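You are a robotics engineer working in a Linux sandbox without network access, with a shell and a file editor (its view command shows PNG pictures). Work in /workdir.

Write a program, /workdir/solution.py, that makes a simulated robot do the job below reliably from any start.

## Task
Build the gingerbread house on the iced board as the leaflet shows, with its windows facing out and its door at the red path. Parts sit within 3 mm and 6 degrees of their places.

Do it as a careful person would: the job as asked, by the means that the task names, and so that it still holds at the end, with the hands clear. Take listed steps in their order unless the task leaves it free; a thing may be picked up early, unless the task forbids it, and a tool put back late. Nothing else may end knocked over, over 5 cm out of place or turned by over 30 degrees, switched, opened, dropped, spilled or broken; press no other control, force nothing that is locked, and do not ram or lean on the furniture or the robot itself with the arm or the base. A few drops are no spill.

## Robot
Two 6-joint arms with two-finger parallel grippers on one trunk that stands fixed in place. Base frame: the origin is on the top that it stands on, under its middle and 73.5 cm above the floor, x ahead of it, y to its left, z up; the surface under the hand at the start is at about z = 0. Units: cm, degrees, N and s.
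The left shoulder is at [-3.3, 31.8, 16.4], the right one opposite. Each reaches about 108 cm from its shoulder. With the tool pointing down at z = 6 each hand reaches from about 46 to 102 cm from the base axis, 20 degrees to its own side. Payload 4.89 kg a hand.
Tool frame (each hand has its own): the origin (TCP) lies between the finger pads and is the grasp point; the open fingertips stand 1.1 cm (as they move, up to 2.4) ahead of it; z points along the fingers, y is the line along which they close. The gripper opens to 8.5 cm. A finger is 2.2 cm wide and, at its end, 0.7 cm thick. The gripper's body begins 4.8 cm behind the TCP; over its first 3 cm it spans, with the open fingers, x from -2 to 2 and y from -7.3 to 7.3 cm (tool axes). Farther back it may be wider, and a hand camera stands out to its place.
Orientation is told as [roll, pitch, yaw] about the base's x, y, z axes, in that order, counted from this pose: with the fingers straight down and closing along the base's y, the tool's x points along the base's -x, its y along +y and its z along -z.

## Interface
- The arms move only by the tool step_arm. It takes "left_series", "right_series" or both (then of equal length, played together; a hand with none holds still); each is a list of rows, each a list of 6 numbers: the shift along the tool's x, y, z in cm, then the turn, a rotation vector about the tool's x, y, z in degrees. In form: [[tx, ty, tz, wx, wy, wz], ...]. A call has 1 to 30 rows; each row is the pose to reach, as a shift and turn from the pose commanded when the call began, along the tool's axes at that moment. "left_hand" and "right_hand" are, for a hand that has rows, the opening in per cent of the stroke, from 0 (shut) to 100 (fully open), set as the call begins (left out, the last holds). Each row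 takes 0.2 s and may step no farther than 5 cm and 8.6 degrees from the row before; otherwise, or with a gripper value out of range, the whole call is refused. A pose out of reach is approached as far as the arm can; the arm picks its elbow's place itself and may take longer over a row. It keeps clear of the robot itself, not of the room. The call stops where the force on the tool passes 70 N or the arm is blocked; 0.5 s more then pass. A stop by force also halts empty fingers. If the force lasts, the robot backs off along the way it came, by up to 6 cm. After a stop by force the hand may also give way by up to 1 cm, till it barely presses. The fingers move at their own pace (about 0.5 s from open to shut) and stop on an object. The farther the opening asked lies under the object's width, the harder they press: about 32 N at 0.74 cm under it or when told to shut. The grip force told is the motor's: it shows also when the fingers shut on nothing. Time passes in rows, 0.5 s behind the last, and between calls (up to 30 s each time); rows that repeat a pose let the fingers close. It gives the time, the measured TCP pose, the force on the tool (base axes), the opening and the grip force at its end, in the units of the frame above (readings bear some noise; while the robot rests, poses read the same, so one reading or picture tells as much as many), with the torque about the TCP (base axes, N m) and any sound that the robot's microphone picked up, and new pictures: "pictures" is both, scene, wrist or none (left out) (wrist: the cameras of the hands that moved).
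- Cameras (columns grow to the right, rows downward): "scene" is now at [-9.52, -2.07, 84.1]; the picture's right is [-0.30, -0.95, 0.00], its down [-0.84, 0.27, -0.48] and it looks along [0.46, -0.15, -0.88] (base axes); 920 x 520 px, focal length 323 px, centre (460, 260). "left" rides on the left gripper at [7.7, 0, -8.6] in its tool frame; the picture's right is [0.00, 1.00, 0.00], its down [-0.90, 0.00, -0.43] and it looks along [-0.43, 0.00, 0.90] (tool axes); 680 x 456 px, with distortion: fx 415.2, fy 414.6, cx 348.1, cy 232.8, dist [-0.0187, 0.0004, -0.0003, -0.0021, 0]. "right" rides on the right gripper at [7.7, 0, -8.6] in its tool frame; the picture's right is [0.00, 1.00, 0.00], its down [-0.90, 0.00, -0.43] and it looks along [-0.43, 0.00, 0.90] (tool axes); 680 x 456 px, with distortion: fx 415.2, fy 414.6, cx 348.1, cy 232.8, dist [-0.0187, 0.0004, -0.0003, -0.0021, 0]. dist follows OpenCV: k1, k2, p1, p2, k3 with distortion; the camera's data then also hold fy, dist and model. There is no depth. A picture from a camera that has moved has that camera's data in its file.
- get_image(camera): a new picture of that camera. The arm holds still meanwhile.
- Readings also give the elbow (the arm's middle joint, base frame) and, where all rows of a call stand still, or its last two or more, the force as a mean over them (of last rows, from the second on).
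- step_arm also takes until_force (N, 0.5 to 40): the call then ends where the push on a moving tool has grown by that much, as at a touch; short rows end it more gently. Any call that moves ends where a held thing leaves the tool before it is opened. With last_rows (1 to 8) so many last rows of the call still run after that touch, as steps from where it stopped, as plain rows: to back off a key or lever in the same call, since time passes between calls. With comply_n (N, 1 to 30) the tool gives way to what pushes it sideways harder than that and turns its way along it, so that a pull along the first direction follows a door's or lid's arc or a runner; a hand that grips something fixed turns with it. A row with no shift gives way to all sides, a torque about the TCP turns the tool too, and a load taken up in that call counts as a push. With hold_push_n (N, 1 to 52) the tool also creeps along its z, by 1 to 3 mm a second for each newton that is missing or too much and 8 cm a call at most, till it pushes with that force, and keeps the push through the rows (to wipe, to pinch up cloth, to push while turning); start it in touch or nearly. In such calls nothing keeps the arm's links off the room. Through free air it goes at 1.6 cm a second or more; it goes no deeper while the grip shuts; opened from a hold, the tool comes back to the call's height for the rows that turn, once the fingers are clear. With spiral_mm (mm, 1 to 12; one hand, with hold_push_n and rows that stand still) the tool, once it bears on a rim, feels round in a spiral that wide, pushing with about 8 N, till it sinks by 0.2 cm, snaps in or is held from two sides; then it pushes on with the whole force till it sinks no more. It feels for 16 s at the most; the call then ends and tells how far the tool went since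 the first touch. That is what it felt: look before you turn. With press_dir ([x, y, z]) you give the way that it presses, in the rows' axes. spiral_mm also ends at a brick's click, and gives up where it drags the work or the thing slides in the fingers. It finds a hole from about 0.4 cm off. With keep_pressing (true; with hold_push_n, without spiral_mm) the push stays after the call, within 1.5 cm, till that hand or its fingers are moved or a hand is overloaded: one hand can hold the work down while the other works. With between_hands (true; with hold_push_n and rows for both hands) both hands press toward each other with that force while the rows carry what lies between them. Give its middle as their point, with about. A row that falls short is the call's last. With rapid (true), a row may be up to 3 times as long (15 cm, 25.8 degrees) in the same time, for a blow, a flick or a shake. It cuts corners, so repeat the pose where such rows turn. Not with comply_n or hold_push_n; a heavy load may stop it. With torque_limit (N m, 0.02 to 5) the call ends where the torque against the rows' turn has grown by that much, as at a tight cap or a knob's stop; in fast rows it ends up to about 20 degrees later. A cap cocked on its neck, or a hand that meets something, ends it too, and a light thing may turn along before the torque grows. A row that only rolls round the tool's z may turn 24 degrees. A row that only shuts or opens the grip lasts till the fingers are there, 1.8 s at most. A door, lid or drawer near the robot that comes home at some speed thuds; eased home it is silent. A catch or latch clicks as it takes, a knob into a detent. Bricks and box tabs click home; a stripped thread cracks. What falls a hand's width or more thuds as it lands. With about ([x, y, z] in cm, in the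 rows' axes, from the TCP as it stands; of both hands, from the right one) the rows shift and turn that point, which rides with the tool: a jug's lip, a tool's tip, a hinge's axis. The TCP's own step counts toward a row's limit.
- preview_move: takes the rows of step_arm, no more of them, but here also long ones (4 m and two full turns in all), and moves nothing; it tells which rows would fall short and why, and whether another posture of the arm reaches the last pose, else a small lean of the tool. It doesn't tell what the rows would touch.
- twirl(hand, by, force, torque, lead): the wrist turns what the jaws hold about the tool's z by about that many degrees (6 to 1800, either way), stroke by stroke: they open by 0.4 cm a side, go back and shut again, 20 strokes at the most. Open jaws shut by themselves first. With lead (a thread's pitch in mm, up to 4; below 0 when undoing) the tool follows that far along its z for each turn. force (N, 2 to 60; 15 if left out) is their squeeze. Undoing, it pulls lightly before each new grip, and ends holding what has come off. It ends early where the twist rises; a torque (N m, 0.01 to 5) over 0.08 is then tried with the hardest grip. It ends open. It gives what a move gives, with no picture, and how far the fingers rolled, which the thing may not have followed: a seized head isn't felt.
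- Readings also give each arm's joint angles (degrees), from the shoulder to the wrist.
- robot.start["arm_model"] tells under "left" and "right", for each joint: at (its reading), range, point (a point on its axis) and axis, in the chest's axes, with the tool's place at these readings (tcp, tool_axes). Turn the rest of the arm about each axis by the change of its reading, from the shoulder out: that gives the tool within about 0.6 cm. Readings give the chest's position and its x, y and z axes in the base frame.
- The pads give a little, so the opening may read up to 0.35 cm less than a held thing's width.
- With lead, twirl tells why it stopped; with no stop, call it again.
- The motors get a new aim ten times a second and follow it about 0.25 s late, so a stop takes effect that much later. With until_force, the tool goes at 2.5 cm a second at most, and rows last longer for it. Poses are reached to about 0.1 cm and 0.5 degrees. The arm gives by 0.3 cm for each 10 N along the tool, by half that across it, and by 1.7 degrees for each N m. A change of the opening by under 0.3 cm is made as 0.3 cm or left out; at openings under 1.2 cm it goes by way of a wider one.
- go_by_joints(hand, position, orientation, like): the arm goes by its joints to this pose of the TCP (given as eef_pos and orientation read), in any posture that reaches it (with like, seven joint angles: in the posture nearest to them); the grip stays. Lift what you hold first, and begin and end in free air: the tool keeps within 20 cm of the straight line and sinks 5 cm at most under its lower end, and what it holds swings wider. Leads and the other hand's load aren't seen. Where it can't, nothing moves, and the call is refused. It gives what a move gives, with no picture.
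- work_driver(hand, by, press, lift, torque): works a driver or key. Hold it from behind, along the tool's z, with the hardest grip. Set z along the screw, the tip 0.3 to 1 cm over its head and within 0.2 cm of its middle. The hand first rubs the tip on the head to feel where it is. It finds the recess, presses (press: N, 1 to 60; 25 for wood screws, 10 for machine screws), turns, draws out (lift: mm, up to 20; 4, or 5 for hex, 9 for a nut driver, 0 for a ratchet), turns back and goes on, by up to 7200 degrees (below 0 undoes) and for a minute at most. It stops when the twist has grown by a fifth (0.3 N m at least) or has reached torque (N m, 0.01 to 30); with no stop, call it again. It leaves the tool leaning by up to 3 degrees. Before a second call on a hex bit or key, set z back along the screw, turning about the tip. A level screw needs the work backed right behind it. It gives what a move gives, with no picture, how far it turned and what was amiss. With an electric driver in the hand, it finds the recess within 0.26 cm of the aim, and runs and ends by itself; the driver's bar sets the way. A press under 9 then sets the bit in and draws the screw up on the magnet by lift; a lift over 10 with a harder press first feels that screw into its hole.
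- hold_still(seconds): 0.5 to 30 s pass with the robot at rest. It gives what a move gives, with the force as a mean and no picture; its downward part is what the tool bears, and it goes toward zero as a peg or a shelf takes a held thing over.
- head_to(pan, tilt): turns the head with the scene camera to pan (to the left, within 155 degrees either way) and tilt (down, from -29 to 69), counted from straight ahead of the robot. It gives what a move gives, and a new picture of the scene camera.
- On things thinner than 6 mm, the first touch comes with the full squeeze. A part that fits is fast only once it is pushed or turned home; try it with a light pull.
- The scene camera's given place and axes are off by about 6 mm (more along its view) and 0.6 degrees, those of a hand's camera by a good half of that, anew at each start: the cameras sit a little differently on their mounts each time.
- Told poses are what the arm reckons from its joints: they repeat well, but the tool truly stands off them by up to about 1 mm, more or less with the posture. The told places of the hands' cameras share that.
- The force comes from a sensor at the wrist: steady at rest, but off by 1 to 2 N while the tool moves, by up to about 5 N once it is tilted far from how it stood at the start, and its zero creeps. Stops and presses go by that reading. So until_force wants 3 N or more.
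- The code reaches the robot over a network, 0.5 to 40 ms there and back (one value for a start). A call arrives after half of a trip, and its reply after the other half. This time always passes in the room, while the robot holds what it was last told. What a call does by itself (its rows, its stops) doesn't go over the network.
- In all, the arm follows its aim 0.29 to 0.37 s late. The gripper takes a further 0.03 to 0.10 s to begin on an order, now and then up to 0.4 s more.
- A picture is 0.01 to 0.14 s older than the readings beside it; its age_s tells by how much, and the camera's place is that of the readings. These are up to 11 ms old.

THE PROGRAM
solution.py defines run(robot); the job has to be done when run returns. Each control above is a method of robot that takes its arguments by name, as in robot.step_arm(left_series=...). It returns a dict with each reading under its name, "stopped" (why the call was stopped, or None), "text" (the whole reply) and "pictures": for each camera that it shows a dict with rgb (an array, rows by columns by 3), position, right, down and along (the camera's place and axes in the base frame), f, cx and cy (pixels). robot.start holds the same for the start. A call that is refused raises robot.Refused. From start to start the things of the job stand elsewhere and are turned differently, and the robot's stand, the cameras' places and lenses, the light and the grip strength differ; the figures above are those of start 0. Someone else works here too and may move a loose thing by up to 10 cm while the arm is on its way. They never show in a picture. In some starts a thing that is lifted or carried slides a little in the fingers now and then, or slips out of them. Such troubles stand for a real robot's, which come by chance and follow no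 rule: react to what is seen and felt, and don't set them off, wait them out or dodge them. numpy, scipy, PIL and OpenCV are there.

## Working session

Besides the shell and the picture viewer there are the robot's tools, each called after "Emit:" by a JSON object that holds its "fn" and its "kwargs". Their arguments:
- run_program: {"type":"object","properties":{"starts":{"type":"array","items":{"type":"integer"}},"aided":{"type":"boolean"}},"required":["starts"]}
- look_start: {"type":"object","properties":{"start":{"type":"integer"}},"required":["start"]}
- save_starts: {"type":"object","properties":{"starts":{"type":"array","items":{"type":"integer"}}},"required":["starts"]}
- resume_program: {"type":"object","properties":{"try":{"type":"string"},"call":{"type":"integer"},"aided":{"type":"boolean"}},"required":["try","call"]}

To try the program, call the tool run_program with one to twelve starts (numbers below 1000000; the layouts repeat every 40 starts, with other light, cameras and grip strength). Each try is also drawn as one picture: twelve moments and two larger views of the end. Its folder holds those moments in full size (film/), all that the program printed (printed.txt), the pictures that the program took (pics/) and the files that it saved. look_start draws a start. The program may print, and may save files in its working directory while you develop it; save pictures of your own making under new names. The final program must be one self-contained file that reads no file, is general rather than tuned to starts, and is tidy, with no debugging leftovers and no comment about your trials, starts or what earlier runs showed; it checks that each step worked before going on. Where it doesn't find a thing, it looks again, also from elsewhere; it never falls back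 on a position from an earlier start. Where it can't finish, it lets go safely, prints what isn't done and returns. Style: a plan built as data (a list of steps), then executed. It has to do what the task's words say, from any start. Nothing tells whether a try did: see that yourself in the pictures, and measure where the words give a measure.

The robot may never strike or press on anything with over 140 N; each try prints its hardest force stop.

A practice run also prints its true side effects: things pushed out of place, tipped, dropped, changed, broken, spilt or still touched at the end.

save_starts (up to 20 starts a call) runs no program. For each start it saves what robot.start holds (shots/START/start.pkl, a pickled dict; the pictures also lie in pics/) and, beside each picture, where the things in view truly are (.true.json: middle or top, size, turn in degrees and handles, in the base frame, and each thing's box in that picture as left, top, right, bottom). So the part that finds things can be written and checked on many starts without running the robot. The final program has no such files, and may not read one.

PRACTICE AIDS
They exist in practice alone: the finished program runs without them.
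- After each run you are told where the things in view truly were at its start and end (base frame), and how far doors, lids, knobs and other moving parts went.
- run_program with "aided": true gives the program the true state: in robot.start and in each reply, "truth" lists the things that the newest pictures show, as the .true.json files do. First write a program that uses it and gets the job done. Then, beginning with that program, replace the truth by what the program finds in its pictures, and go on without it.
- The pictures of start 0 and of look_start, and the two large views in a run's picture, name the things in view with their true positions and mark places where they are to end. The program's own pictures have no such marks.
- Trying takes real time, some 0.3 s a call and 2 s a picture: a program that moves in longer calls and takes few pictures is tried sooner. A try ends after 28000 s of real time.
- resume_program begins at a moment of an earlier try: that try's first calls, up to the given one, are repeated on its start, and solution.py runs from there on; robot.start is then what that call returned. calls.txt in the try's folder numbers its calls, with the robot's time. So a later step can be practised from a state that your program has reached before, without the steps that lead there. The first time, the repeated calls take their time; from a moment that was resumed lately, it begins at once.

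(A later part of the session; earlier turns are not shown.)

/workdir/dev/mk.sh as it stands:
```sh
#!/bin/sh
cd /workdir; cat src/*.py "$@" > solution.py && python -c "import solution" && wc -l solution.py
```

```bash
cd /workdir && cat src/d_motion.py | sed -n 1,288p; cat src/e_plan.py
```

```text
# ------------------------------------------------------- arms and free space

JOINT_LIMITS = np.array([[-170, -95, 14, -66, 12, -175], [170, 112, 159, 273, 168, 175]])
PARKED = {"left": (0, -15, 90, 75, 90, 0), "right": (-160, -10, 90, 80, 90, 0)}
STROKE = 8.48
CEILING = 50                        # the tool keeps under the head
MAST = np.vstack([np.linspace((0, 0, 10, 2.2), (-16, 0, 80, 2.2), 30), np.linspace((-10, 0, 9, 2), (5.5, 0, 9, 2), 9),
                  [(0, 0, 0, 4.8), (0, 0, 4, 4.3)]])
GRIPPER_BODY = np.array([(0, y, -7, 2.1) for y in (-2.2, 0, 2.2)] + [(0, 0, -12.5, 4.3), (0, 0, -17, 4.6)]
                        + [(-4.1, y, z, 1.8) for y in (-0.7, 0.7) for z in (-9.6, -11.3)]
                        + [(5.2, 0, -11.5, 1), (7.9, 0, -10, 2)])


def hand_balls(width):
    """Balls (x, y, z, radius) in the tool's frame that hold the gripper and its camera."""
    tip, pad = fingertip(width), width / 2
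    top = [np.interp(width, [0, 2.1, 4.2, 8.5], values)
           for values in ([5.8, 6.15, 6.4, 6.5], [-6.35, -6.95, -7.5, -8.9])]
    finger = [(x, pad + 0.35, tip - back, 0.37) for x in (-0.74, 0.74) for back in (0.37, 1.2, 2.4)]
    finger += [(0, pad + 0.7, tip - back, 0.7) for back in (1.2, 2.4, 3.6)]
    finger += [(x, *knuckle, 0.65) for x in (-1.2, 0, 1.2) for knuckle in np.linspace((pad + 2.75, tip - 5), top, 6)]
    return np.vstack([finger, np.multiply(finger, [1, -1, 1, 1]), GRIPPER_BODY])


def load_balls(shape, place):
    """Balls in the tool's frame over a held thing."""
    points = [apply(place @ frame, list(product(*(np.linspace(a, b, int((b - a) / 3) + 2) for a, b in zip(low, high)))))
              for low, high, frame in shape.blocks]
    return np.c_[np.vstack(points), np.full(sum(map(len, points)), 0.1)]


def carried(tools, balls):
    """Balls of the tool's frame in the base frame, for each pose of the tool."""
    places = balls[:, :3] @ tools[:, :3, :3].transpose(0, 2, 1) + tools[:, None, :3, 3]
    return np.concatenate([places, np.broadcast_to(balls[:, 3:], (*places.shape[:2], 1))], 2)


def ball_gap(balls, others):
    """For each pose, the least gap between two sets of balls."""
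    first, second = balls[..., :3], np.swapaxes(others[..., :3], -1, -2)
    squares = (first ** 2).sum(-1)[..., None] - 2 * first @ second + (second ** 2).sum(-2)[..., None, :]
    return (np.sqrt(np.abs(squares)) - balls[..., 3:] - others[..., None, :, 3]).min((1, 2))


def block_gap(balls, blocks):
    """For each pose, the least gap between balls and any of the blocks, each in its own measure; at most 9."""
    gap = np.minimum(4 * (balls[..., 2] - balls[..., 3]).min(1), 9)        # the table may be grazed
    middles, radii = balls[..., :3], balls[..., 3:]
    bounds = list(product(*zip((middles - radii).min((0, 1)), (middles + radii).max((0, 1)))))
    for low, high, frame, measure in blocks:
        back = inverse(frame)
        points = apply(back, bounds)
        if np.maximum(low - points.max(0), points.min(0) - high).max() > measure * gap.max():
            continue
        gap = np.minimum(gap, (block_distance(apply(back, middles), low, high) - radii[..., 0]).min(1) / measure)
    return gap


def span(change):
    """How large a change of the joint angles is; the outer joints count for less."""
    return np.abs(change * np.array([1, 1, 1, 0.6, 0.5, 0.3])).max(-1)


class Linkage:
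    """One arm's geometry, with the elbow up."""

    def __init__(self, side):
        self.sign = 1 if side == "right" else -1
        self.shoulder = np.array([6, -42 * self.sign, 16.39])

    def chain(self, joints):
        """For rows of joint angles: the tool's poses, the sideways axis, the elbow and the wrist's joints."""
        swing, lift, bend, nod, lean, roll = np.radians(np.atleast_2d(joints)).T[..., None]
        ahead = np.cos(swing) * X + self.sign * np.sin(swing) * Y
        aside = self.sign * np.cross(Z, ahead)
        pitch = lift + bend - nod
        out = ahead * np.cos(pitch) - Z * np.sin(pitch)
        tool_z = aside * np.cos(lean) - (Z * np.cos(pitch) + ahead * np.sin(pitch)) * np.sin(lean)
        tool_x = -out * np.cos(roll) - self.sign * np.cross(tool_z, out) * np.sin(roll)
        elbow = self.shoulder + 42.5 * (ahead * np.sin(lift) + Z * np.cos(lift))
        first = elbow + 39.2 * (ahead * np.sin(lift + bend) + Z * np.cos(lift + bend))
        second = first + 13.4 * aside
        third = second + 10 * out
        tools = np.tile(np.eye(4), (len(out), 1, 1))
        tools[:, :3] = np.stack([tool_x, np.cross(tool_z, tool_x), tool_z, third + 24.2 * tool_z], 2)
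        return tools, aside, elbow, first, second, third

    def joints(self, tools):
        """The joint angles for poses of the tool; not a number where a pose is out of reach."""
        tools = np.reshape(tools, (-1, 4, 4))
        tool_x, tool_z = tools[:, :3, 0], tools[:, :3, 2]
        wrist = tools[:, :3, 3] - 24.2 * tool_z - self.shoulder
        with np.errstate(invalid="ignore"):
            swing = self.sign * np.arctan2(wrist[:, 1], wrist[:, 0]) - np.arcsin(13.4 / np.hypot(*wrist.T[:2]))
            swing = (swing + np.pi) % (2 * np.pi) - np.pi
            ahead = np.cos(swing)[:, None] * X + self.sign * np.sin(swing)[:, None] * Y
            lean = np.arccos(np.clip(self.sign * (np.cross(Z, ahead) * tool_z).sum(1), -1, 1))
            pitch = np.arctan2(-(tool_z * ahead).sum(1), -tool_z[:, 2])
            out = ahead * np.cos(pitch)[:, None] - Z * np.sin(pitch)[:, None]
            far, high = ((wrist - 10 * out) * ahead).sum(1), (wrist - 10 * out)[:, 2]
            bend = np.arccos((far ** 2 + high ** 2 - 42.5 ** 2 - 39.2 ** 2) / (2 * 42.5 * 39.2))
            lift = np.arctan2(far, high) - np.arctan2(39.2 * np.sin(bend), 42.5 + 39.2 * np.cos(bend))
            roll = np.arctan2(-self.sign * (np.cross(tool_z, out) * tool_x).sum(1), -(out * tool_x).sum(1))
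        return np.degrees([swing, lift, bend, lift + bend - pitch, lean, roll]).T

    def balls(self, joints):
        """The tool's poses, and balls over the arm: base and upper arm, forearm, wrist."""
        tools, aside, elbow, first, second, third = self.chain(joints)

        def limb(start, end, radius, count):
            places = np.linspace(start, end, count, axis=1)
            return np.concatenate([places, np.full((*places.shape[:2], 1), radius)], 2)

        shoulder = np.broadcast_to(self.shoulder, elbow.shape)
        upper = [limb(shoulder - 14 * Z, shoulder + Z, 6.8, 4),
                 limb(shoulder + 5 * aside, shoulder + 15 * aside, 6.5, 3),
                 limb(shoulder + 13.8 * aside, elbow + 13.8 * aside, 5.5, 10),
                 limb(elbow + 15 * aside, elbow, 6.3, 4)]
        wrist = [limb(first - aside, second, 4.4, 5), limb(second, third, 4.4, 3),
                 limb(third - tools[:, :3, 2], third + 4 * tools[:, :3, 2], 4.4, 2)]
        return tools, np.hstack(upper), limb(elbow + 0.7 * aside, first + 0.7 * aside, 4.4, 10), np.hstack(wrist)


class Space:
    """Tells how freely one arm stands among blocks and the rest of the robot."""

    def __init__(self, linkage, blocks, rest):
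        self.linkage, self.blocks, self.rest = linkage, blocks, rest

    def gap(self, joints, width, load=None):
        """For each row of joint angles, the room left round the hand; links and joints keep a reserve."""
        joints = np.atleast_2d(joints)
        gaps = np.minimum(joints - JOINT_LIMITS[0], JOINT_LIMITS[1] - joints).min(1) / 3 - 0.7
        gaps[np.isnan(gaps)] = -99
        good = gaps > 0
        if good.any():
            tools, upper, fore, wrist = self.linkage.balls(joints[good])
            hand = carried(tools, hand_balls(width) if load is None else np.vstack([hand_balls(width), load]))
            links = np.hstack([upper[:, 10:], fore, wrist])
            off_axis = np.hypot(*(wrist[:, 7, :2] - self.linkage.shoulder[:2]).T)
            gaps[good] = np.min([gaps[good], block_gap(hand, self.blocks), block_gap(links, self.blocks) - 1,
                                 CEILING - tools[:, 2, 3], 2 * (off_axis - 15.5),
                                 ball_gap(np.hstack([upper[:, 5:], fore, wrist, hand]), self.rest) - 1.4,
                                 ball_gap(np.hstack([wrist, hand]), upper[:, :15]) - 2.3,
                                 ball_gap(hand, fore) - 2.3], axis=0)
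        return gaps

    def route(self, start, goal, width, load=None, trail=(), tries=500):
        """Joint angles to pass on a free way: straight, over things, back along the trail or round them; else None."""
        ends = np.array([start, goal])
        room = self.gap(ends, width, load)

        def passable(first, last, clearance=1.8):
            """The way has to keep well clear, less so just at its ends."""
            joints = np.linspace(first, last, int(span(last - first) / 1.2) + 2)
            wanted = np.minimum((room + 0.1 * span(joints[:, None] - ends)).min(1) - 0.15, clearance)
            return all((self.gap(joints[some], width, load) >= wanted[some]).all()
                       for some in (slice(None, None, 7), slice(None)))

        tools, chance = self.linkage.chain(ends)[0], np.random.default_rng(0)
        ways = [[start, goal]]
        for height in tools[:, 2, 3].min() + np.array([3, 6, 10, 15, 22, 30, 38]):
            over = self.linkage.joints([shift(z=max(height - tool[2, 3], 0)) @ tool for tool in tools])
            ways += [] if np.isnan(over).any() else [[start, *over, goal]]
        for clearance, way in [*product((3.2, 1.8), ways), *[(0.5, [start, *trail[::-1], goal])] * (len(trail) > 0)]:
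            if all(passable(*leg, clearance) for leg in zip(way, way[1:])):
                return way
        trees = [[[start]], [[goal]]]           # ways that grow from both ends till they meet
        for index in range(tries):
            own, opposite = trees[index % 2], trees[1 - index % 2]
            way = own[chance.integers(len(own)) * (index % 6 > 1)]
            new = way[-1] + chance.uniform(5, 30) * chance.normal([0, -0.3, 0, -0.2, 0, 0], 0.7)
            if passable(way[-1], new):
                own.append(way + [new])
                for rest in sorted(opposite, key=lambda rest: span(rest[-1] - new))[:3]:
                    if passable(new, rest[-1]):
                        return (own[-1] + rest[::-1])[::1 - 2 * (index % 2)]
        return None


class Arm:
    """Moves one arm and takes its camera's pictures."""

    def __init__(self, link, side):
        self.link, self.side, self.linkage = link, side, Linkage(side)
        self.latest = Picture(link.robot.start["pictures"][side])
        self.mount = inverse(self.tool) @ self.latest.camera
        self.calibrated = False
        self.trail = []                     # the joint angles by which it came to watch the other hand

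    def reading(self, name):
        return np.array(self.link.state[f"{self.side}_{name}"], float)

    @property
    def tool(self):
        turned = Rotation.from_euler("xyz", self.reading("orientation"), degrees=True)
        return pose(self.reading("eef_pos"), turned.as_matrix() @ DOWN)

    pose = tool                             # as the holder of a part

    @property
    def joints(self):
        joints = self.linkage.joints(self.tool)[0]
        return np.delete(self.reading("joint angles"), 2) if np.isnan(joints).any() else joints

    @property
    def width(self):
        return float(self.reading("grip_width"))

    def body(self, joints):
        tools, *links = self.linkage.balls(joints)
        return np.hstack([*links, carried(tools, hand_balls(self.width))])[0]

    def cover(self):
        """The arm as it hides things from the other hand's camera."""
        balls = np.vstack([self.linkage.balls(self.joints)[3][0], carried(self.tool[None], GRIPPER_BODY)[0]])
        return [(finger_solids(self.width), self.tool), ([Ball(None, ball[3], ball[:3]) for ball in balls], np.eye(4))]

    def follow(self, poses, width=None, look=False, **options):
        """Plays poses of the tool, one a row; tells whether it got through them."""
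        poses = list(poses) + [poses[-1]] * (2 if look else 0)
        if width is not None:
            options[f"{self.side}_hand"] = float(np.clip(100 * width / STROKE, 0, 100))
        while poses:
            back, rows = inverse(self.tool), []
            while poses and len(rows) < 30 and (not rows or np.linalg.norm(rows[-1][3:]) < 140):
                rows.append(to_row(back @ poses.pop(0)).tolist())
            options["pictures"] = "wrist" if look and not poses else "none"
            reply = self.link.call("step_arm", **{f"{self.side}_series": rows}, **options)
            if reply["stopped"] or "out of reach" in reply["text"]:
                return False
        return True

    def line(self, goal, step=4.0, start=None):
        start = self.tool if start is None else start
        row = to_row(inverse(start) @ goal)
        count = int(max(np.linalg.norm(row[:3]) / step, np.linalg.norm(row[3:]) / min(7, 4 * step))) + 1
        return [start @ from_row(row * (i + 1) / count) for i in range(count)]

    def sweep(self, stations, step=4.2):
        """Poses of the tool as the joints go evenly from station to station."""
        poses = []
        for first, last in zip(stations, stations[1:]):
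            tools = self.linkage.chain(np.linspace(first, last, 40))[0]
            steps = np.array([apart(a, b) for a, b in zip(tools, tools[1:])]) / [step, 1.7 * step]
            effort = np.r_[0, np.maximum(steps.max(1), np.abs(last - first).max() / 39 / 9 + 1e-9).cumsum()]
            shares = np.interp(np.linspace(0, effort[-1], int(effort[-1]) + 2)[1:], effort, np.linspace(0, 1, 40))
            poses += list(self.linkage.chain(first + np.r_[shares, 1][:, None] * (last - first))[0])
        return poses

    def grip(self, width, look=False):
        self.follow([self.tool] * 2, width, look)

    def holds(self, grip):
        return self.reading("finger_force") >= 0.3 * grip.hold

    def back_off(self, distance):
        self.follow(self.line(self.tool @ shift(z=-distance), 1.5), look=True)

    def picture(self):
        """What the hand's camera shows now."""
        if self.side not in self.link.state["pictures"]:
            self.link.call("step_arm", **{f"{self.side}_series": [[0.0] * 6] * 2}, pictures="wrist")
        self.latest = Picture(self.link.state["pictures"][self.side], self.latest.samples)
        return self.view_from(self.tool)

    def view_from(self, tool):
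        """The latest picture as if it were taken with the tool there."""
        picture = copy(self.latest)
        picture.arm, picture.tool, picture.camera = self, tool, tool @ self.mount
        picture.cover = [(finger_solids(self.width), tool)]
        return picture


class Link:
    """The robot and its latest reply."""

    def __init__(self, robot):
        self.robot, self.state = robot, robot.start

    def call(self, control, **arguments):
        try:
            self.state = getattr(self.robot, control)(**arguments)
        except self.robot.Refused as refusal:
            raise Setback(f"the robot refused a move: {refusal}") from refusal
        return self.state


# ------------------------------------------------------------------ the plan

PINCH = 1.35                        # how far ahead of the TCP the pads take a part
TILTS = (0, 15, -15, 30, -30, 45, -45)


@dataclass(eq=False)
class Grip:
    """How hard the fingers take a part. These parts are brittle: the openings keep the squeeze light."""
    width: float                    # of the part, between the fingers
    squeezes: tuple                 # how far under that the fingers are sent, the gentlest first
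    hold: float = 3.0               # the grip force that is enough
    flat: bool = True               # the pads square the part up
    blind: bool = False             # the hand's own camera cannot tell how the part sits between them

    @property
    def opening(self):
        return min(self.width + 2, STROKE)

    @property
    def play(self):
        """In which of the tool's three shifts and three turns the part can sit askew between the pads."""
        return np.array([1, 0, 1, not self.flat, 1, not self.flat], float)


@dataclass(eq=False)
class Grasp:
    grip: Grip
    place: np.ndarray               # the tool's pose in the part's frame
    cost: float


@dataclass(eq=False)
class Kind:
    """How one kind of part is held."""
    name: str
    shape: Shape
    grasps: list                    # those with which it can be set in
    rescues: list                   # further ones, for when it has fallen
    rest: np.ndarray = None         # how it lies on the table, if it comes loose


@dataclass(eq=False)
class Step:
    name: str
    kind: Kind
    seats: list                     # poses on the board, any of which will do
    depth: float                    # how far it slides in, along its own z
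    layer: int                      # later layers lock it in


def from_above(grip, pinches, yaws, tilts, floor=-9.0, frame=np.eye(4)):
    """Grasps with the fingertips above the floor; early pinches and the first tilt cost least."""
    grasps = []
    for (rank, pinch), yaw, tilt in product(enumerate(pinches), yaws, tilts):
        lowest = 1.1 * (np.cos(np.radians(tilt)) + abs(np.sin(np.radians(tilt))))
        place = frame @ shift(*pinch[:2], max(pinch[2], floor + lowest)) @ turn(Z, yaw) @ pose(axes=DOWN)
        grasps.append(Grasp(grip, place @ turn(Y, tilt) @ shift(z=-PINCH), 0.4 * rank + abs(tilt - tilts[0]) / 15))
    return grasps


def by_faces(shape, grip, cost):
    """Grasps of a plate by its faces, from all round its rim."""
    solid, grasps = shape.solids[0], []
    for angle, aside in product(range(0, 360, 30), (0, -3.3, 3.3)):
        outside = pose(solid.middle) @ turn(Z, angle) @ turn(X, 90) @ shift(aside, 0, -20)
        rays = [solid.hit(apply(outside, (x, 0, 0)), outside[None, :3, 2])[0] for x in (-0.6, 0, 0.6)]
        if np.ptp(np.minimum(rays, 99)) < 1.5 and max(rays) < 99:
            grasps += [Grasp(grip, solid.frame @ outside @ shift(z=max(rays) + 0.6 - PINCH) @ turn(Z, yaw), cost)
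                       for yaw in (0, 180)]
    return grasps


def by_edges(width, middles):
    """Grasps of a plate by two edges, from either face. Each middle has z across the plate and y between the edges."""
    grip = Grip(width, (0.3, 0.42, 0.52), 3.6)
    return [Grasp(grip, middle @ turn(X, face) @ turn(Z, yaw) @ turn(Y, tilt)
                  @ shift(z=depth - fingertip(width) - 1.1 * abs(np.sin(np.radians(tilt)))),
                  2 - 2 * depth + abs(tilt) / 4 + 0.45 * np.square(middle[:2, 3]).sum())
            for middle, face, yaw, tilt, depth
            in product(middles, (0, 180), (0, 180), (0, 8, -8, 16, -16), (0.05, 0.2, 0.9))]


def plate_kind(name, shape, pinches, edges):
    return Kind(name, shape, from_above(FACES, pinches, (0, 180), TILTS), edges + by_faces(shape, FACES, 1))


def along_wafer(places, tilts, frame=np.eye(4)):
    return from_above(WAFER_SIDES, [(0, y, 1.35) for y in places], (90, -90), tilts, 0.25, frame)


def by_candy(yaws, tilts, roll=0):
    return from_above(CANDY, [(0, 0, 1.7)], yaws, tilts, frame=turn(Z, roll) @ inverse(LYING))


def across(height):
    """On an upright plate's middle line, with y from side to side."""
    return shift(z=height) @ UPRIGHT @ turn(Z, 90)


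def turns(place, step):
    return [place @ turn(Z, yaw) for yaw in range(0, 360, step)]


FACES = Grip(0.6, (0.14, 0.18, 0.23), blind=True)
ROOF_FACES = Grip(0.6, (0, 0.04, 0.07, 0.1), 1.5, blind=True)
KNOBS = Grip(1.64, (0.22, 0.32, 0.4, 0.48), 4.5, flat=False)
GENTLY = (0.08, 0.09, 0.1, 0.11, 0.12, 0.14, 0.17, 0.2, 0.23, 0.26, 0.29, 0.32)     # soft things dent from 7 N on
WAFER_SIDES, WAFER_FACES, CHIMNEY_SIDES = (Grip(width, GENTLY, 1.2) for width in (2.2, 1.5, 2.0))
CANDY = Grip(2.2, (0.45, 0.7), 7, flat=False, blind=True)
STICK_SIDES = Grip(0.44, (0.14, 0.2))
LYING = shift(z=1.1) @ turn(X, 95)
ACROSS_STICK = (-90, 90, -120, -60, 60, 120)
ON_ITS_SIDE = [shift(z=0.75) @ turn(Y, angle) for angle in (90, -90)]
OVERTURNED = shift(z=1.5) @ turn(Y, 180)
BY_TABS = by_edges(1.2, [slope_frame(side) @ pose(1.25 * Z, np.c_[Z, X, Y]) for side in (1, -1)])

WALLS = plate_kind("wall", WALL, [(0, 0, 4.9), (0, 0, 5.5), (2, 0, 4.9), (-2, 0, 4.9)],
                   by_edges(6.0, [shift(x, 0, 3) @ UPRIGHT for x in (-4.8, -2.3, 0, 2.3, 4.8)]))
BACKS = plate_kind("window gable", WINDOW_GABLE, [(0, 0, 7.2), (0, 0, 7.9)], by_edges(0.6, [across(10.7)]) + BY_TABS)
FRONTS = plate_kind("door gable", DOOR_GABLE, [(0, 0, 6.8), (0, 0, 7.6), (0, 0, 8.4)],
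                    by_edges(0.6, [across(10.5)]) + BY_TABS)
TREES = plate_kind("tree", TREE, [(0, 0, 4.6), (0, 0, 3.8)],
                   by_edges(1.6, [across(0.05)]) + by_edges(4.2, [across(1.6)]) + by_edges(3.35, [across(3.15)]))
ROOFS = Kind("roof", ROOF,
             [replace(grasp, cost=grasp.cost + abs(grasp.place[1, 1]))
              for grasp in from_above(KNOBS, [(KNOB, 0, 1.85)], range(0, 360, 15), TILTS[:5], 0.75)],
             by_edges(6.8, [shift(0, y, 0.3) @ turn(Z, 90) for y in (-4.7, -2.4, 2.4, 4.7)])
             + by_faces(ROOF, ROOF_FACES, 5), shift())
WAFERS = Kind("wafer", WAFER, along_wafer((0, 1.5, -1.5, 3, -3), TILTS + (60, -60)),
              along_wafer((4.8, -4.8), (45, -45, 60, -60, 72, -72)) + along_wafer((0, 3, -3), TILTS, OVERTURNED)
              + [grasp for frame in ON_ITS_SIDE
                 for grasp in from_above(WAFER_FACES, [(0, 4, 0.3), (0, -4, 0.3)], (90, -90), TILTS, frame=frame)],
              shift())
CHIMNEYS = Kind("chimney", CHIMNEY, from_above(CHIMNEY_SIDES, [(0, 0, 1.95)], range(0, 360, 90), TILTS),
                from_above(CHIMNEY_SIDES, [(0, 0, 1.3)], range(0, 360, 90),
                           (90, -90, 60, -60, 120, -120, 150, -150, 180)), shift())
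LOLLIPOPS = Kind("lollipop", LOLLIPOP,
                 by_candy(ACROSS_STICK[:1], (50, 60, 40, 30)) + by_candy(ACROSS_STICK, TILTS[:5]),
                 [grasp for roll in (0, 10, -10) for grasp in by_candy(ACROSS_STICK, TILTS + (60, -60, 72, -72), roll)]
                 + from_above(STICK_SIDES, [(0, y, z) for z in (0.65, 0.92) for y in (3.0, 3.5, 4.0)], (90, -90),
                              TILTS[:5], frame=turn(X, -90)), LYING)

GROUND = shift(z=FLOOR)
PLAN = [
    Step("left wall", WALLS, [GROUND @ shift(x=-3.6) @ turn(Z, -90)], 0.7, 0),
    Step("right wall", WALLS, [GROUND @ shift(x=3.6) @ turn(Z, 90)], 0.7, 0),
    Step("window gable", BACKS, [GROUND @ shift(y=4) @ turn(Z, 180)], 6.0, 1),
    Step("door gable", FRONTS, [GROUND @ shift(y=-4)], 6.0, 1),
    Step("left roof", ROOFS, [GROUND @ slope_frame(-1) @ shift(x=-KNOB)], 1.0, 2),
    Step("right roof", ROOFS, [GROUND @ slope_frame(1) @ shift(x=-KNOB)], 1.0, 2),
    Step("ridge wafer", WAFERS, turns(GROUND @ shift(z=9.55), 180), 2.75, 3),
    Step("chimney", CHIMNEYS, [GROUND @ shift(0, 4, 11.05)], 1.25, 4),
    Step("left tree", TREES, turns(GROUND @ shift(-9, -4.5), 180), 0.7, 4),
    Step("right tree", TREES, turns(GROUND @ shift(9, 3), 180), 0.7, 4),
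    Step("lollipop", LOLLIPOPS, turns(GROUND @ shift(8.5, -5.8, STICK), 15), 0.7, 4),
]

# What the racks hold, and where.
SLOTS = {
    PLATE_RACK: [(kind, shift(0, y, 0.4)) for kind, y in zip((WALLS, WALLS, FRONTS, BACKS), (-9, -3, 3, 9))],
    TREE_RACK: [(TREES, shift(x, 0, 0.4)) for x in (0, -6.8)],
}
SLOT_DEPTH = 1.2
TOLERANCE = (0.24, 4.5)             # how far off a part may look, and still count as in its place

# Where the arms do not go before the bench has been seen.
UNSEEN_ROOM = [((-200, 52.5, 0), (200, 99, 200)), ((62, -200, 0), (99, 200, 200)),
               ((10, -200, 0), (62, 200, 15)), ((34, -200, 0), (62, 200, 28))]

# The bench as counted from the plate rack: the room's walls, the other set and its leaflet, and the kit's area.
KEEP_OUT = [((-200, -150, 0), (-86, 60, 200)), ((-200, 37, 0), (200, 60, 200)),
            ((-86, -22, 0), (-15, 37, 14.5)), ((-86, 13, 0), (-20, 37, 28))]
UNSEEN_LEAFLET = ((-20, 8, 0), (70, 37, 28))
KIT_AREA = ((-12, -42), (62, 34))
```

```bash
cd /workdir && sed -n 150,303p src/g_scout.py; cat dev/flip.py; cat /tmp/w.py
```

```text
    def retrieve(self, part):
        """Finds a part that has fallen or gone: by looking round its last place, then round anything unexplained."""
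        for spot in chain([part.middle], self.leads(part)):
            part.put(pose(spot - part.middle) @ part.pose)
            pictures = self.look_round(part, np.r_[spot[:2], np.clip(spot[2] - 2, 1, 8)], 30, (5, -15, -30), 4)
            for thing in self.site.on(None):
                if thing.kind and not (thing.lost or thing.askew) and np.linalg.norm(thing.middle - spot) < 14:
                    any(self.site.refind(picture, thing) for picture in pictures
                        if in_view(picture, thing.shape, thing.pose, self.site.scene(thing)) == 1)
            place, mark = self.site.seek(pictures, part) if pictures else (None, 0)
            if mark > 0.3:
                return self.note(part, place, pictures)
        raise Setback(f"did not find the {part.kind.name}")

    def leads(self, part):
        """Spots of the kit's area where pictures show the part's colours and nothing known explains them."""
        tried = []
        for picture in self.scout(self.site.area(), 6):
            spots = picture.on_level(Surprise(picture, self.site.scene(), self.site.area()).patches(part.shape), 1.5)
            spots = spots[::len(spots) // 500 + 1]
            for old in tried:
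                spots = spots[np.linalg.norm(spots - old, axis=1) > 7]
            crowd = (np.linalg.norm(spots[:, None] - spots, axis=2) < 3).sum(1)
            if crowd.max(initial=0) > 20:
                tried.append(spots[crowd.argmax()])
                yield tried[-1]

    def note(self, part, place, pictures):
        """Takes down where a part is seen: in its seat, in a rack, lying as it came, or askew."""
        part.go(Thing(part.shape, place, askew=True))
        part.pictures = pictures
        steps = [step for step in self.site.undone() if step.kind is part.kind]
        spots = [(spot, step) for step in steps for spot in self.site.seats(step)]
        for spot, step in spots + [(spot, None) for spot in self.site.slots(part)]:
            if (part.offset(spot.pose) < TOLERANCE).all():
                part.go(spot)
                part.step = step
                return
            if (part.offset(spot.pose) < (spot.depth + 0.8, 16)).all():
                part.depth = spot.depth
        if part.shape is LOLLIPOP and not part.depth:
            part.place = levelled(place)

    def scout(self, region, count=9):
        """Pictures of the region, each of what has been seen least so far."""
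        cells = region.grid(4, 1.0)
        worth = np.ones(len(cells))
        for _ in range(count):
            options = [(effort, arm, tool) for arm in self.arms
                       for effort, tool in self.views(arm, region.grid(12), 42)]
            options = options[::len(options) // 150 + 1]
            if not options:
                return
            seen = [self.sees(arm, tool, cells) for _, arm, tool in options]
            best = np.argmax([worth[shown].sum() / (2 + option[0]) for shown, option in zip(seen, options)])
            worth[seen[best]] *= 0.1
            yield self.travel(*options[best][1:], STROKE)

    def find_bench(self):
        """Clears the head's view and finds the plate rack, from which the bench is laid out."""
        for arm in self.arms:
            arm.follow(arm.line(shift(z=max(0, 42 - arm.tool[2, 3])) @ arm.tool))
        for arm in self.arms:
            self.park(arm)
        ahead = Region(np.eye(4), (10, -70), (62, 45))
        overviews = (Picture(self.link.call("head_to", pan=pan, tilt=tilt)["pictures"]["scene"])
                     for pan, tilt in ((-25, 58), (10, 50), (-55, 50)))
        for picture in chain(overviews, self.scout(ahead)):
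            rack, mark = self.site.spot(picture, PLATE_RACK, ahead)
            if mark > 0.3:
                self.site.bench = rack.pose
                rack, mark = self.confirm(rack, 40, (0, -20))
            self.site.bench = None
            if mark > 0.38:
                self.site.bench = pose(rack.pose[:3, 3] * [1, 1, 0]) @ turn(Z, heading(rack.pose))
                return self.site.add(rack)
        raise Setback("found no rack with the walls and gables")

    def take_stock(self):
        """Looks over the kit's area till everything is found."""
        pictures = self.scout(self.site.area())
        while self.site.missing():
            picture = next(pictures, None)
            if picture is None:
                raise Setback("did not find all of the kit")
            for shape in self.site.missing():
                thing, mark = self.site.spot(picture, shape, self.site.area())
                if 0.1 < mark < 0.45 and BOARD not in self.site.missing():
                    thing, mark = self.confirm(thing, *((48, (-20, -35)) if shape is LEAFLET else (26,)))
                    mark += 0.07
                if mark >= 0.45:
                    self.site.add(thing)

    def calibrate(self, arm):
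        """Finds how the camera truly sits on the hand, from varied views of the board or the plate rack."""
        for model in (self.board, self.site.all(PLATE_RACK)[0]):
            spots = apply(model.pose, np.c_[rectangle(4.5, 3.5), np.full(4, 2)])
            options = [tool for _, tool in sorted(self.views(arm, spots, 24), key=lambda view: view[0])]
            if len(options) >= 12:
                break
        else:
            return
        tools = options[:1]
        while len(tools) < 6:
            tools.append(max(options, key=lambda tool: min(np.dot(apart(tool, old), [4, 1]) for old in tools)))
        tools.sort(key=lambda tool: arm.linkage.joints(tool)[0, 5] * np.sign(-arm.joints[5]))
        pictures = [self.travel(arm, tool, STROKE) for tool in tools]
        if model is self.board:
            model.place = max((model.place, model.place @ turn(Z, 180)), key=partial(path_shown, pictures))
        flat = pose(model.pose[:3, 3] * [1, 1, 0]) @ turn(Z, heading(model.pose))
        fit = fit_views(self.site.whole(model), pictures,
                        lambda row: [(flat @ from_row(row[:6]), each.tool @ arm.mount @ from_row(row[6:]))
                                     for each in pictures],
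                        (1, 1, 0.06, 0.1, 0.1, 3, 0.4, 0.4, 0.4, 0.5, 0.5, 0.5), 1.2, self.site.scene(model))
        if fit.share < 0.5:
            self.relocate(model)
            raise Setback("the views of the board disagree")
        model.place, arm.mount = flat @ from_row(fit.values[:6]), arm.mount @ from_row(fit.values[6:])
        arm.calibrated = True
        for thing in self.site.on(None):
            for picture in thing.pictures:
                if picture.arm is arm and thing is not model:
                    picture.camera = picture.tool @ arm.mount
                    self.site.refind(picture, thing)

    def prepare(self):
        """Makes sure that the bench and the kit are known and that the cameras are calibrated."""
        if self.site.bench is None:
            self.find_bench()
        self.take_stock()
        for arm in sorted(self.arms, key=lambda arm: self.effort(arm, arm.joints)):
            if not arm.calibrated:
                self.calibrate(arm)
        shaken, self.shaken = self.shaken, False
        for thing in self.site.things:
            thing.lost |= shaken and thing.askew
        lost = [thing for thing in self.site.things if thing.lost]
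        for thing in lost:
            (self.retrieve if thing.kind else self.relocate)(thing)
        if shaken or any(thing.step is None for thing in lost):     # what has fallen may have struck others
            self.inspect()

    def inspect(self):
        """Looks round the house, and more closely at any part that does not seem to sit right any more."""
        parts = self.site.exposed()
        pictures = self.look_round(self.board, apply(self.board.pose, 5 * Z), 30, (-15, -30), 4) if parts else []
        for picture in pictures[:1]:
            self.site.refind(picture, self.board)
        pictures = [self.site.aligned(picture, self.board) for picture in pictures]
        for part in parts:
            if not self.site.sits(pictures, part):
                part.mislay()
                self.retrieve(part)
exec(open('/workdir/dev/lib.py').read())
import re
NM={'wall':(WALL,),'gable':(DOOR_GABLE,WINDOW_GABLE),'roof':(ROOF,),'wafer':(WAFER,),'chimney':(CHIMNEY,)}
def fix(R):
    S={}
    for c in R.withpics():
        e=R.L[c]; side=next(iter(e['pics']))
        if len(S.setdefault(side,[]))<16: S[side]+=R.pic(c).samples
    return {k:table_tone(np.vstack(v)) for k,v in S.items()}
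for name in sys.argv[2:]:
    R=Run(name); L=open(f'/workdir/runs/{name}/trace.txt').read().split('\n'); tints=fix(R); out=[]
    for i,l in enumerate(L):
        m=re.search(r'\[(\d+) .*NOTED (\w+) <([-\d.]+),([-\d.]+),([-\d.]+).*> (.*?) \(array\(\[(.*?)\]\), ([-\d.]+), (\d+)',l)
        if not m or m.group(2) not in NM: continue
        seek='seek' in L[i-1]
        if seek!=(sys.argv[1]=='seek'): continue
        c=int(m.group(1)); sc=R.scene(c+1) if c+1 in R.L else None
        if sc is None: continue
        p=np.array(m.group(3,4,5),float); k=min([j for j,(s,T) in enumerate(sc) if s in NM[m.group(2)]],key=lambda j:np.linalg.norm(sc[j][1][:3,3]-p))
        sh,T=sc[k]; lost=R.L[c+1]['lost']; others=[(s.solids,t) for j,(s,t) in enumerate(sc) if j!=k and j not in lost]
        pics=[R.pic(x) for x in R.withpics(c-14,c)[-(4 if seek else 2):]]
        for q in pics: q.tint=tints[q.side]
        if seek:
            t0=time.process_time(); prefs=[round(preference(pics,sh,T,vouch(pics,sh,T@f,others)[0],others)) for f in flips(sh)]
            print(name,c,m.group(2),f'h{heading(T):.0f} z{T[2,2]:.2f}','true',m.group(8,9),prefs,f'{time.process_time()-t0:.1f}s')
        elif sh in(WALL,DOOR_GABLE,WINDOW_GABLE): out.append((c,m.group(2),round(preference(pics,sh,T,T@flips(sh)[0],others))))
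    if out: print(name,*[f'{c}{n[0]}:{v}' for c,n,v in out])
exec(open('/workdir/dev/lib.py').read())
R=Run('052_start231'); b=restore(R,400)
for t in b.site.things: print([k for k,v in SH.items() if v is t.shape][0], t.pose[:3,3], round(heading(t.pose),1))
part=b.site.all(WAFER)[0]; step=PLAN[6]
for name,gr in (('grasps',WAFERS.grasps),('rescues',WAFERS.rescues)):
    o=b.options(part,part,gr); print(name,[(a.side,g.place[:3,3].round(1).tolist(),round(c,1)) for (a,g),c in o.items()][:12])
for seat in b.site.seats(step): 
    o=b.options(part,seat,WAFERS.grasps); print('seat',Counter(a.side for a,g in o))
# why
for arm in b.arms:
    sp=b.space(arm,part); res=[]
    for g in WAFERS.grasps+WAFERS.rescues[:24]:
        T=part.pose@g.place
        st=[T@shift(z=-k) for k in np.linspace(0,BACK_OFF,4)]+[shift(z=k)@T for k in (1,2,3)]
        q=arm.linkage.joints(st)
        if np.isnan(q).any(): continue
        tools,upper,fore,wrist=arm.linkage.balls(q); hand=carried(tools,hand_balls(g.grip.opening)); links=np.hstack([upper[:,10:],fore,wrist])
        terms=np.array([np.minimum(q-JOINT_LIMITS[0],JOINT_LIMITS[1]-q).min(1)/3-.7,block_gap(hand,sp.blocks),block_gap(links,sp.blocks)-1,2*(np.hypot(*(wrist[:,7,:2]-arm.linkage.shoulder[:2]).T)-15.5),ball_gap(np.hstack([upper[:,5:],fore,wrist,hand]),sp.rest)-1.4,ball_gap(np.hstack([wrist,hand]),upper[:,:15])-2.3,ball_gap(hand,fore)-2.3]).min(1)
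        res.append((terms.min(),T[:3,3],T[:3,2],T[:3,0],terms))
    for r in sorted(res,key=lambda r:-r[0])[:7]: print(arm.side,*[np.round(x,2) for x in r])
```

```bash
cd /workdir && sed -n 1,150p src/g_scout.py; dev/mk.sh dev/tail.py; python /tmp/w.py; cp final_v1.py solution.py
```

```text
# -------------------------------------------------------- getting about, looking

class Scout:
    """Moves the arms about the site, one at a time, and finds what is on it."""

    def __init__(self, robot):
        self.link, self.site = Link(robot), Site()
        self.arms = [Arm(self.link, side) for side in ("left", "right")]
        self.shaken = False                 # parts that stand or lean freely may have shifted

    @property
    def board(self):
        return self.site.all(BOARD)[0]

    def other(self, arm):
        return self.arms[arm is self.arms[0]]

    def load(self, arm):
        return next(iter(self.site.on(arm)), None)

    def check_hold(self, arm, part):
        if part is not None and not arm.holds(part.grasp.grip):
            raise Setback(f"the {part.kind.name} slipped out of the fingers")

    def space(self, arm, but=None, parked=True):
        """The arm's room, with the other arm parked or where it is."""
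        other = self.other(arm)
        body = other.body(PARKED[other.side] if parked else other.joints) + [0, 0, 0, 1]
        body[:7, 3] += 0.3                  # the robot itself keeps well off its bases
        return Space(arm.linkage, self.site.keep_out() + self.site.blocks(but), np.vstack([MAST, body]))

    def drive(self, arm, joints, width=None, look=False, space=None):
        """Moves the arm by a free way, which it gives; the fingers go to the given opening where they have room."""
        part = self.load(arm)
        load = None if part is None else load_balls(part.shape, part.place)
        space, change = space or self.space(arm, part, parked=False), width is not None and abs(width - arm.width) > 0.3
        if change and space.gap(arm.joints, width)[0] > 1:
            arm.grip(width)
            change = False
        way = space.route(arm.joints, joints, arm.width, load, arm.trail)
        if way is None or Space(arm.linkage, [], space.rest).gap(joints, arm.width, load)[0] < -0.5:
            raise Setback(f"found no free way for the {arm.side} arm")
        arm.trail = []
        if not arm.follow(arm.sweep(way), look=look and not change):
            self.check_hold(arm, part)
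            raise Setback(f"the {arm.side} arm was stopped on its way")
        if change:
            arm.grip(width, look)
        return way

    def park(self, arm):
        if np.abs(arm.joints - PARKED[arm.side]).max() > 3 and self.load(arm) is None:
            self.drive(arm, np.array(PARKED[arm.side], float))

    def make_room(self, arm):
        """Parks the other arm; if this one is in its way, this one goes first."""
        try:
            self.park(self.other(arm))
        except Setback:
            (self.step_aside if self.load(arm) else self.park)(arm)
            self.park(self.other(arm))

    def way_home(self, arm, joints, body, but, tries=0):
        """Whether the arm, standing so, can be parked past these balls of the other arm."""
        space = Space(arm.linkage, self.space(arm, but).blocks, np.vstack([MAST, body + [0, 0, 0, 1.3]]))
        return space.route(joints, np.array(PARKED[arm.side], float), arm.width, tries=tries) is not None

    def step_aside(self, arm):
        """Takes the held part to the nearest place that leaves the other arm a way home."""
        other, part = self.other(arm), self.load(arm)
        load, homeward = load_balls(part.shape, part.place), unit((arm.linkage.shoulder - arm.tool[:3, 3]) * [1, 1, 0])
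        places = arm.linkage.joints([pose(way * homeward + up * Z) @ arm.tool @ shift(z=-back)
                                     for way, up, back in product((0, 10, 20, 30), (0, 8, 16), (0, 8, 16))])
        places = places[self.space(arm, part, parked=False).gap(places, arm.width, load) > 2]
        for joints in places[np.argsort(span(places - arm.joints))]:
            body = np.vstack([arm.body(joints), *carried(arm.linkage.chain(joints)[0], load)])
            if self.way_home(other, other.joints, body, part, 30):
                return self.drive(arm, joints)
        self.drive(arm, np.array(PARKED[arm.side], float))

    def travel(self, arm, tool, width=None):
        """Brings the tool there, with the other arm out of the way, and takes a picture."""
        self.make_room(arm)
        self.drive(arm, arm.linkage.joints(tool)[0], width, look=True)
        return arm.picture()

    def effort(self, arm, joints):
        """About how long it takes to get there, in tens of seconds."""
        other = self.other(arm)
        return (span(joints - arm.joints) + span(other.joints - PARKED[other.side])) / 200

    def views(self, arm, spots, distance, tilts=(0, -20, 20), space=None):
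        """(effort, tool) for the free poses from which the arm's camera has one of the spots in its middle."""
        aim = pose(-apply(arm.mount, distance * Z))
        tools = np.array([pose(spot) @ turn(Z, yaw) @ pose(axes=DOWN) @ turn(Y, tilt) @ aim
                          for spot, yaw, tilt in product(spots, range(0, 360, 30), tilts)])
        joints = arm.linkage.joints(tools)
        free = (space or self.space(arm)).gap(joints, STROKE) > 2
        return list(zip(self.effort(arm, joints[free]), tools[free]))

    def sees(self, arm, tool, points, but=None):
        """Which of the points the camera would show, past the things and the robot."""
        camera, other = tool @ arm.mount, self.other(arm)
        ahead = apply(inverse(camera), points)
        seen = (np.abs(ahead[:, 0]) < 0.7 * ahead[:, 2]) & (np.abs(ahead[:, 1] / ahead[:, 2] + 0.15) < 0.3)
        if seen.any():
            sight = np.linspace(points[seen], np.broadcast_to(camera[:3, 3], points[seen].shape), 12, axis=1)[:, 1:-3]
            sight = np.concatenate([sight, np.zeros((*sight.shape[:2], 1))], 2)
            limbs = [limb[0] for limb in arm.linkage.balls(arm.linkage.joints(tool))[1:3]]
            robot = np.vstack([MAST, other.body(PARKED[other.side]), *limbs])
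            seen[seen] = (ball_gap(sight, robot) > 1) & (block_gap(sight, self.site.blocks(but)) > 0)
        return seen

    def look_at(self, thing, distance, tilts=(0, -20, 20)):
        """A picture of the thing from the handiest place that shows it, else None."""
        return next(iter(self.look_round(thing, apply(thing.pose, thing.shape.spot), distance, tilts, 1)), None)

    def look_round(self, thing, spot, distance, tilts, count):
        """Pictures of a spot, from directions that differ as much as the room allows."""
        options, chosen = [], []
        for farther in (1, 1.3, 1.7):
            options += [(effort + 4 * farther, arm, tool) for arm in self.arms if self.load(arm) is None
                        for effort, tool in self.views(arm, [spot], farther * distance, tilts)
                        if self.sees(arm, tool, spot[None] + 2 * Z, thing)[0]]
            if len(options) >= 4 * count - 3:
                break
        sides = [unit((tool @ arm.mount)[:3, 3] - spot) for _, arm, tool in options]
        for _ in range(min(count, len(options))):
            chosen.append(max(set(range(len(options))) - set(chosen), key=lambda index: min(
                [8 * np.linalg.norm(sides[index] - sides[old]) for old in chosen], default=0) - options[index][0]))
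        return [self.travel(*options[index][1:], STROKE)
                for index in sorted(chosen, key=lambda index: options[index][1] is not options[chosen[0]][1])]

    def confirm(self, thing, distance, tilts=(0, -20, 20)):
        """Takes a better look at what may be a thing; gives it with its new mark."""
        picture = self.look_at(thing, distance, tilts)
        return (thing, 0.0) if picture is None else self.site.spot(picture, thing.shape, thing.around(14))

    def relocate(self, thing):
        """Looks from farther off for a thing that is not seen where it was."""
        before, thing.lost, thing.faint = thing.pose, True, False
        for distance in (34, 44, 26):
            picture = self.look_at(thing, distance)
            if picture is not None and self.site.refind(picture, thing):
                thing.lost, thing.faint = False, thing.offset(before)[0] < 0.5
                return
        raise Setback("something is not where it was")

2497 solution.py
plate rack [ 32.527 -28.6    -0.093] -90.0
gingerbread wall [ 36.057 -53.927   1.404] 0.2
gingerbread wall [ 36.031 -46.727   1.396] -179.8
door gable [ 32.044 -50.342   1.411] -89.8
window gable [ 40.044 -50.313   1.389] 90.2
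iced stone board [ 36.04  -50.329   0.   ] -89.8
tree rack [ 43.453 -75.447  -0.058] -90.2
biscuit tree [ 43.453 -75.447   0.342] -90.2
biscuit tree [ 43.477 -68.647   0.342] -90.2
gingerbread roof [ 36.075 -53.683   8.113] -89.9
pink ridge wafer [ 15.88  -43.887  -0.017] 179.3
orange lollipop [  5.756 -68.879   1.102] -16.4
gingerbread roof [ 36.051 -46.957   8.106] 90.3
red chimney [ 13.54  -81.977  -0.007] 52.8
gingerbread leaflet [ 57.433 -45.953   0.04 ] -91.3
grasps []
rescues []
seat Counter({'right': 46})
seat Counter({'right': 46})
left -4.68 [ 15.93 -40.21   2.91] [-0.01 -0.5  -0.87] [ 0.01  0.87 -0.5 ] [ 20.76   2.15  -0.57 103.28  -4.68  28.1    7.25]
left -4.68 [ 15.93 -40.21   2.91] [-0.01 -0.5  -0.87] [-0.01 -0.87  0.5 ] [  3.41   2.15  -0.57 103.28  -4.68  28.1    7.25]
left -5.43 [ 15.89 -42.93   2.74] [-0.01 -0.71 -0.71] [ 0.01  0.71 -0.71] [19.1   2.08 -5.09 95.7  -5.43 27.12  7.63]
left -5.43 [ 15.89 -42.93   2.74] [-0.01 -0.71 -0.71] [-0.01 -0.71  0.71] [ 2.56  2.08 -5.09 95.7  -5.43 27.12  7.63]
left -5.51 [ 15.91 -41.71   2.9 ] [-0.01 -0.5  -0.87] [ 0.01  0.87 -0.5 ] [ 20.24   2.15   0.12 106.24  -5.51  28.57   7.23]
left -5.51 [ 15.91 -41.71   2.9 ] [-0.01 -0.5  -0.87] [-0.01 -0.87  0.5 ] [  3.28   2.15   0.12 106.24  -5.51  28.57   7.23]
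left -5.92 [ 15.92 -40.54   2.88] [-0.   -0.26 -0.97] [ 0.01  0.97 -0.26] [ 18.02   2.03   6.3  119.03  -5.92  30.75   6.81]
right -0.06 [ 15.81 -49.86   2.41] [ 0.01  0.87 -0.5 ] [0.01 0.5  0.87] [ 3.2   1.83  7.89 29.71 35.09 -0.06  5.83]
right -0.75 [ 15.81 -49.64   2.74] [ 0.01  0.71 -0.71] [-0.01 -0.71 -0.71] [-0.75  2.08  8.   22.1  24.95 -0.58  5.85]
right -1.49 [ 15.83 -48.06   2.41] [ 0.01  0.87 -0.5 ] [0.01 0.5  0.87] [ 2.31  1.83  8.   26.32 34.22 -1.49  5.79]
right -2.49 [ 15.83 -47.84   2.74] [ 0.01  0.71 -0.71] [-0.01 -0.71 -0.71] [-0.64  2.08  8.   18.78 22.83 -2.49  5.81]
right -2.58 [ 15.95 -38.13   2.74] [-0.01 -0.71 -0.71] [ 0.01  0.71 -0.71] [-1.87  1.95  3.69 15.61 16.52 -2.58  2.74]
right -2.58 [ 15.95 -38.13   2.74] [-0.01 -0.71 -0.71] [-0.01 -0.71  0.71] [-1.87  1.95  3.69 15.61 16.52 -2.58  0.33]
right -2.81 [ 15.8  -49.97   2.03] [ 0.01  0.95 -0.31] [0.   0.31 0.95] [ 4.85 -2.81  3.13 33.83 35.02 -0.    5.82]
```

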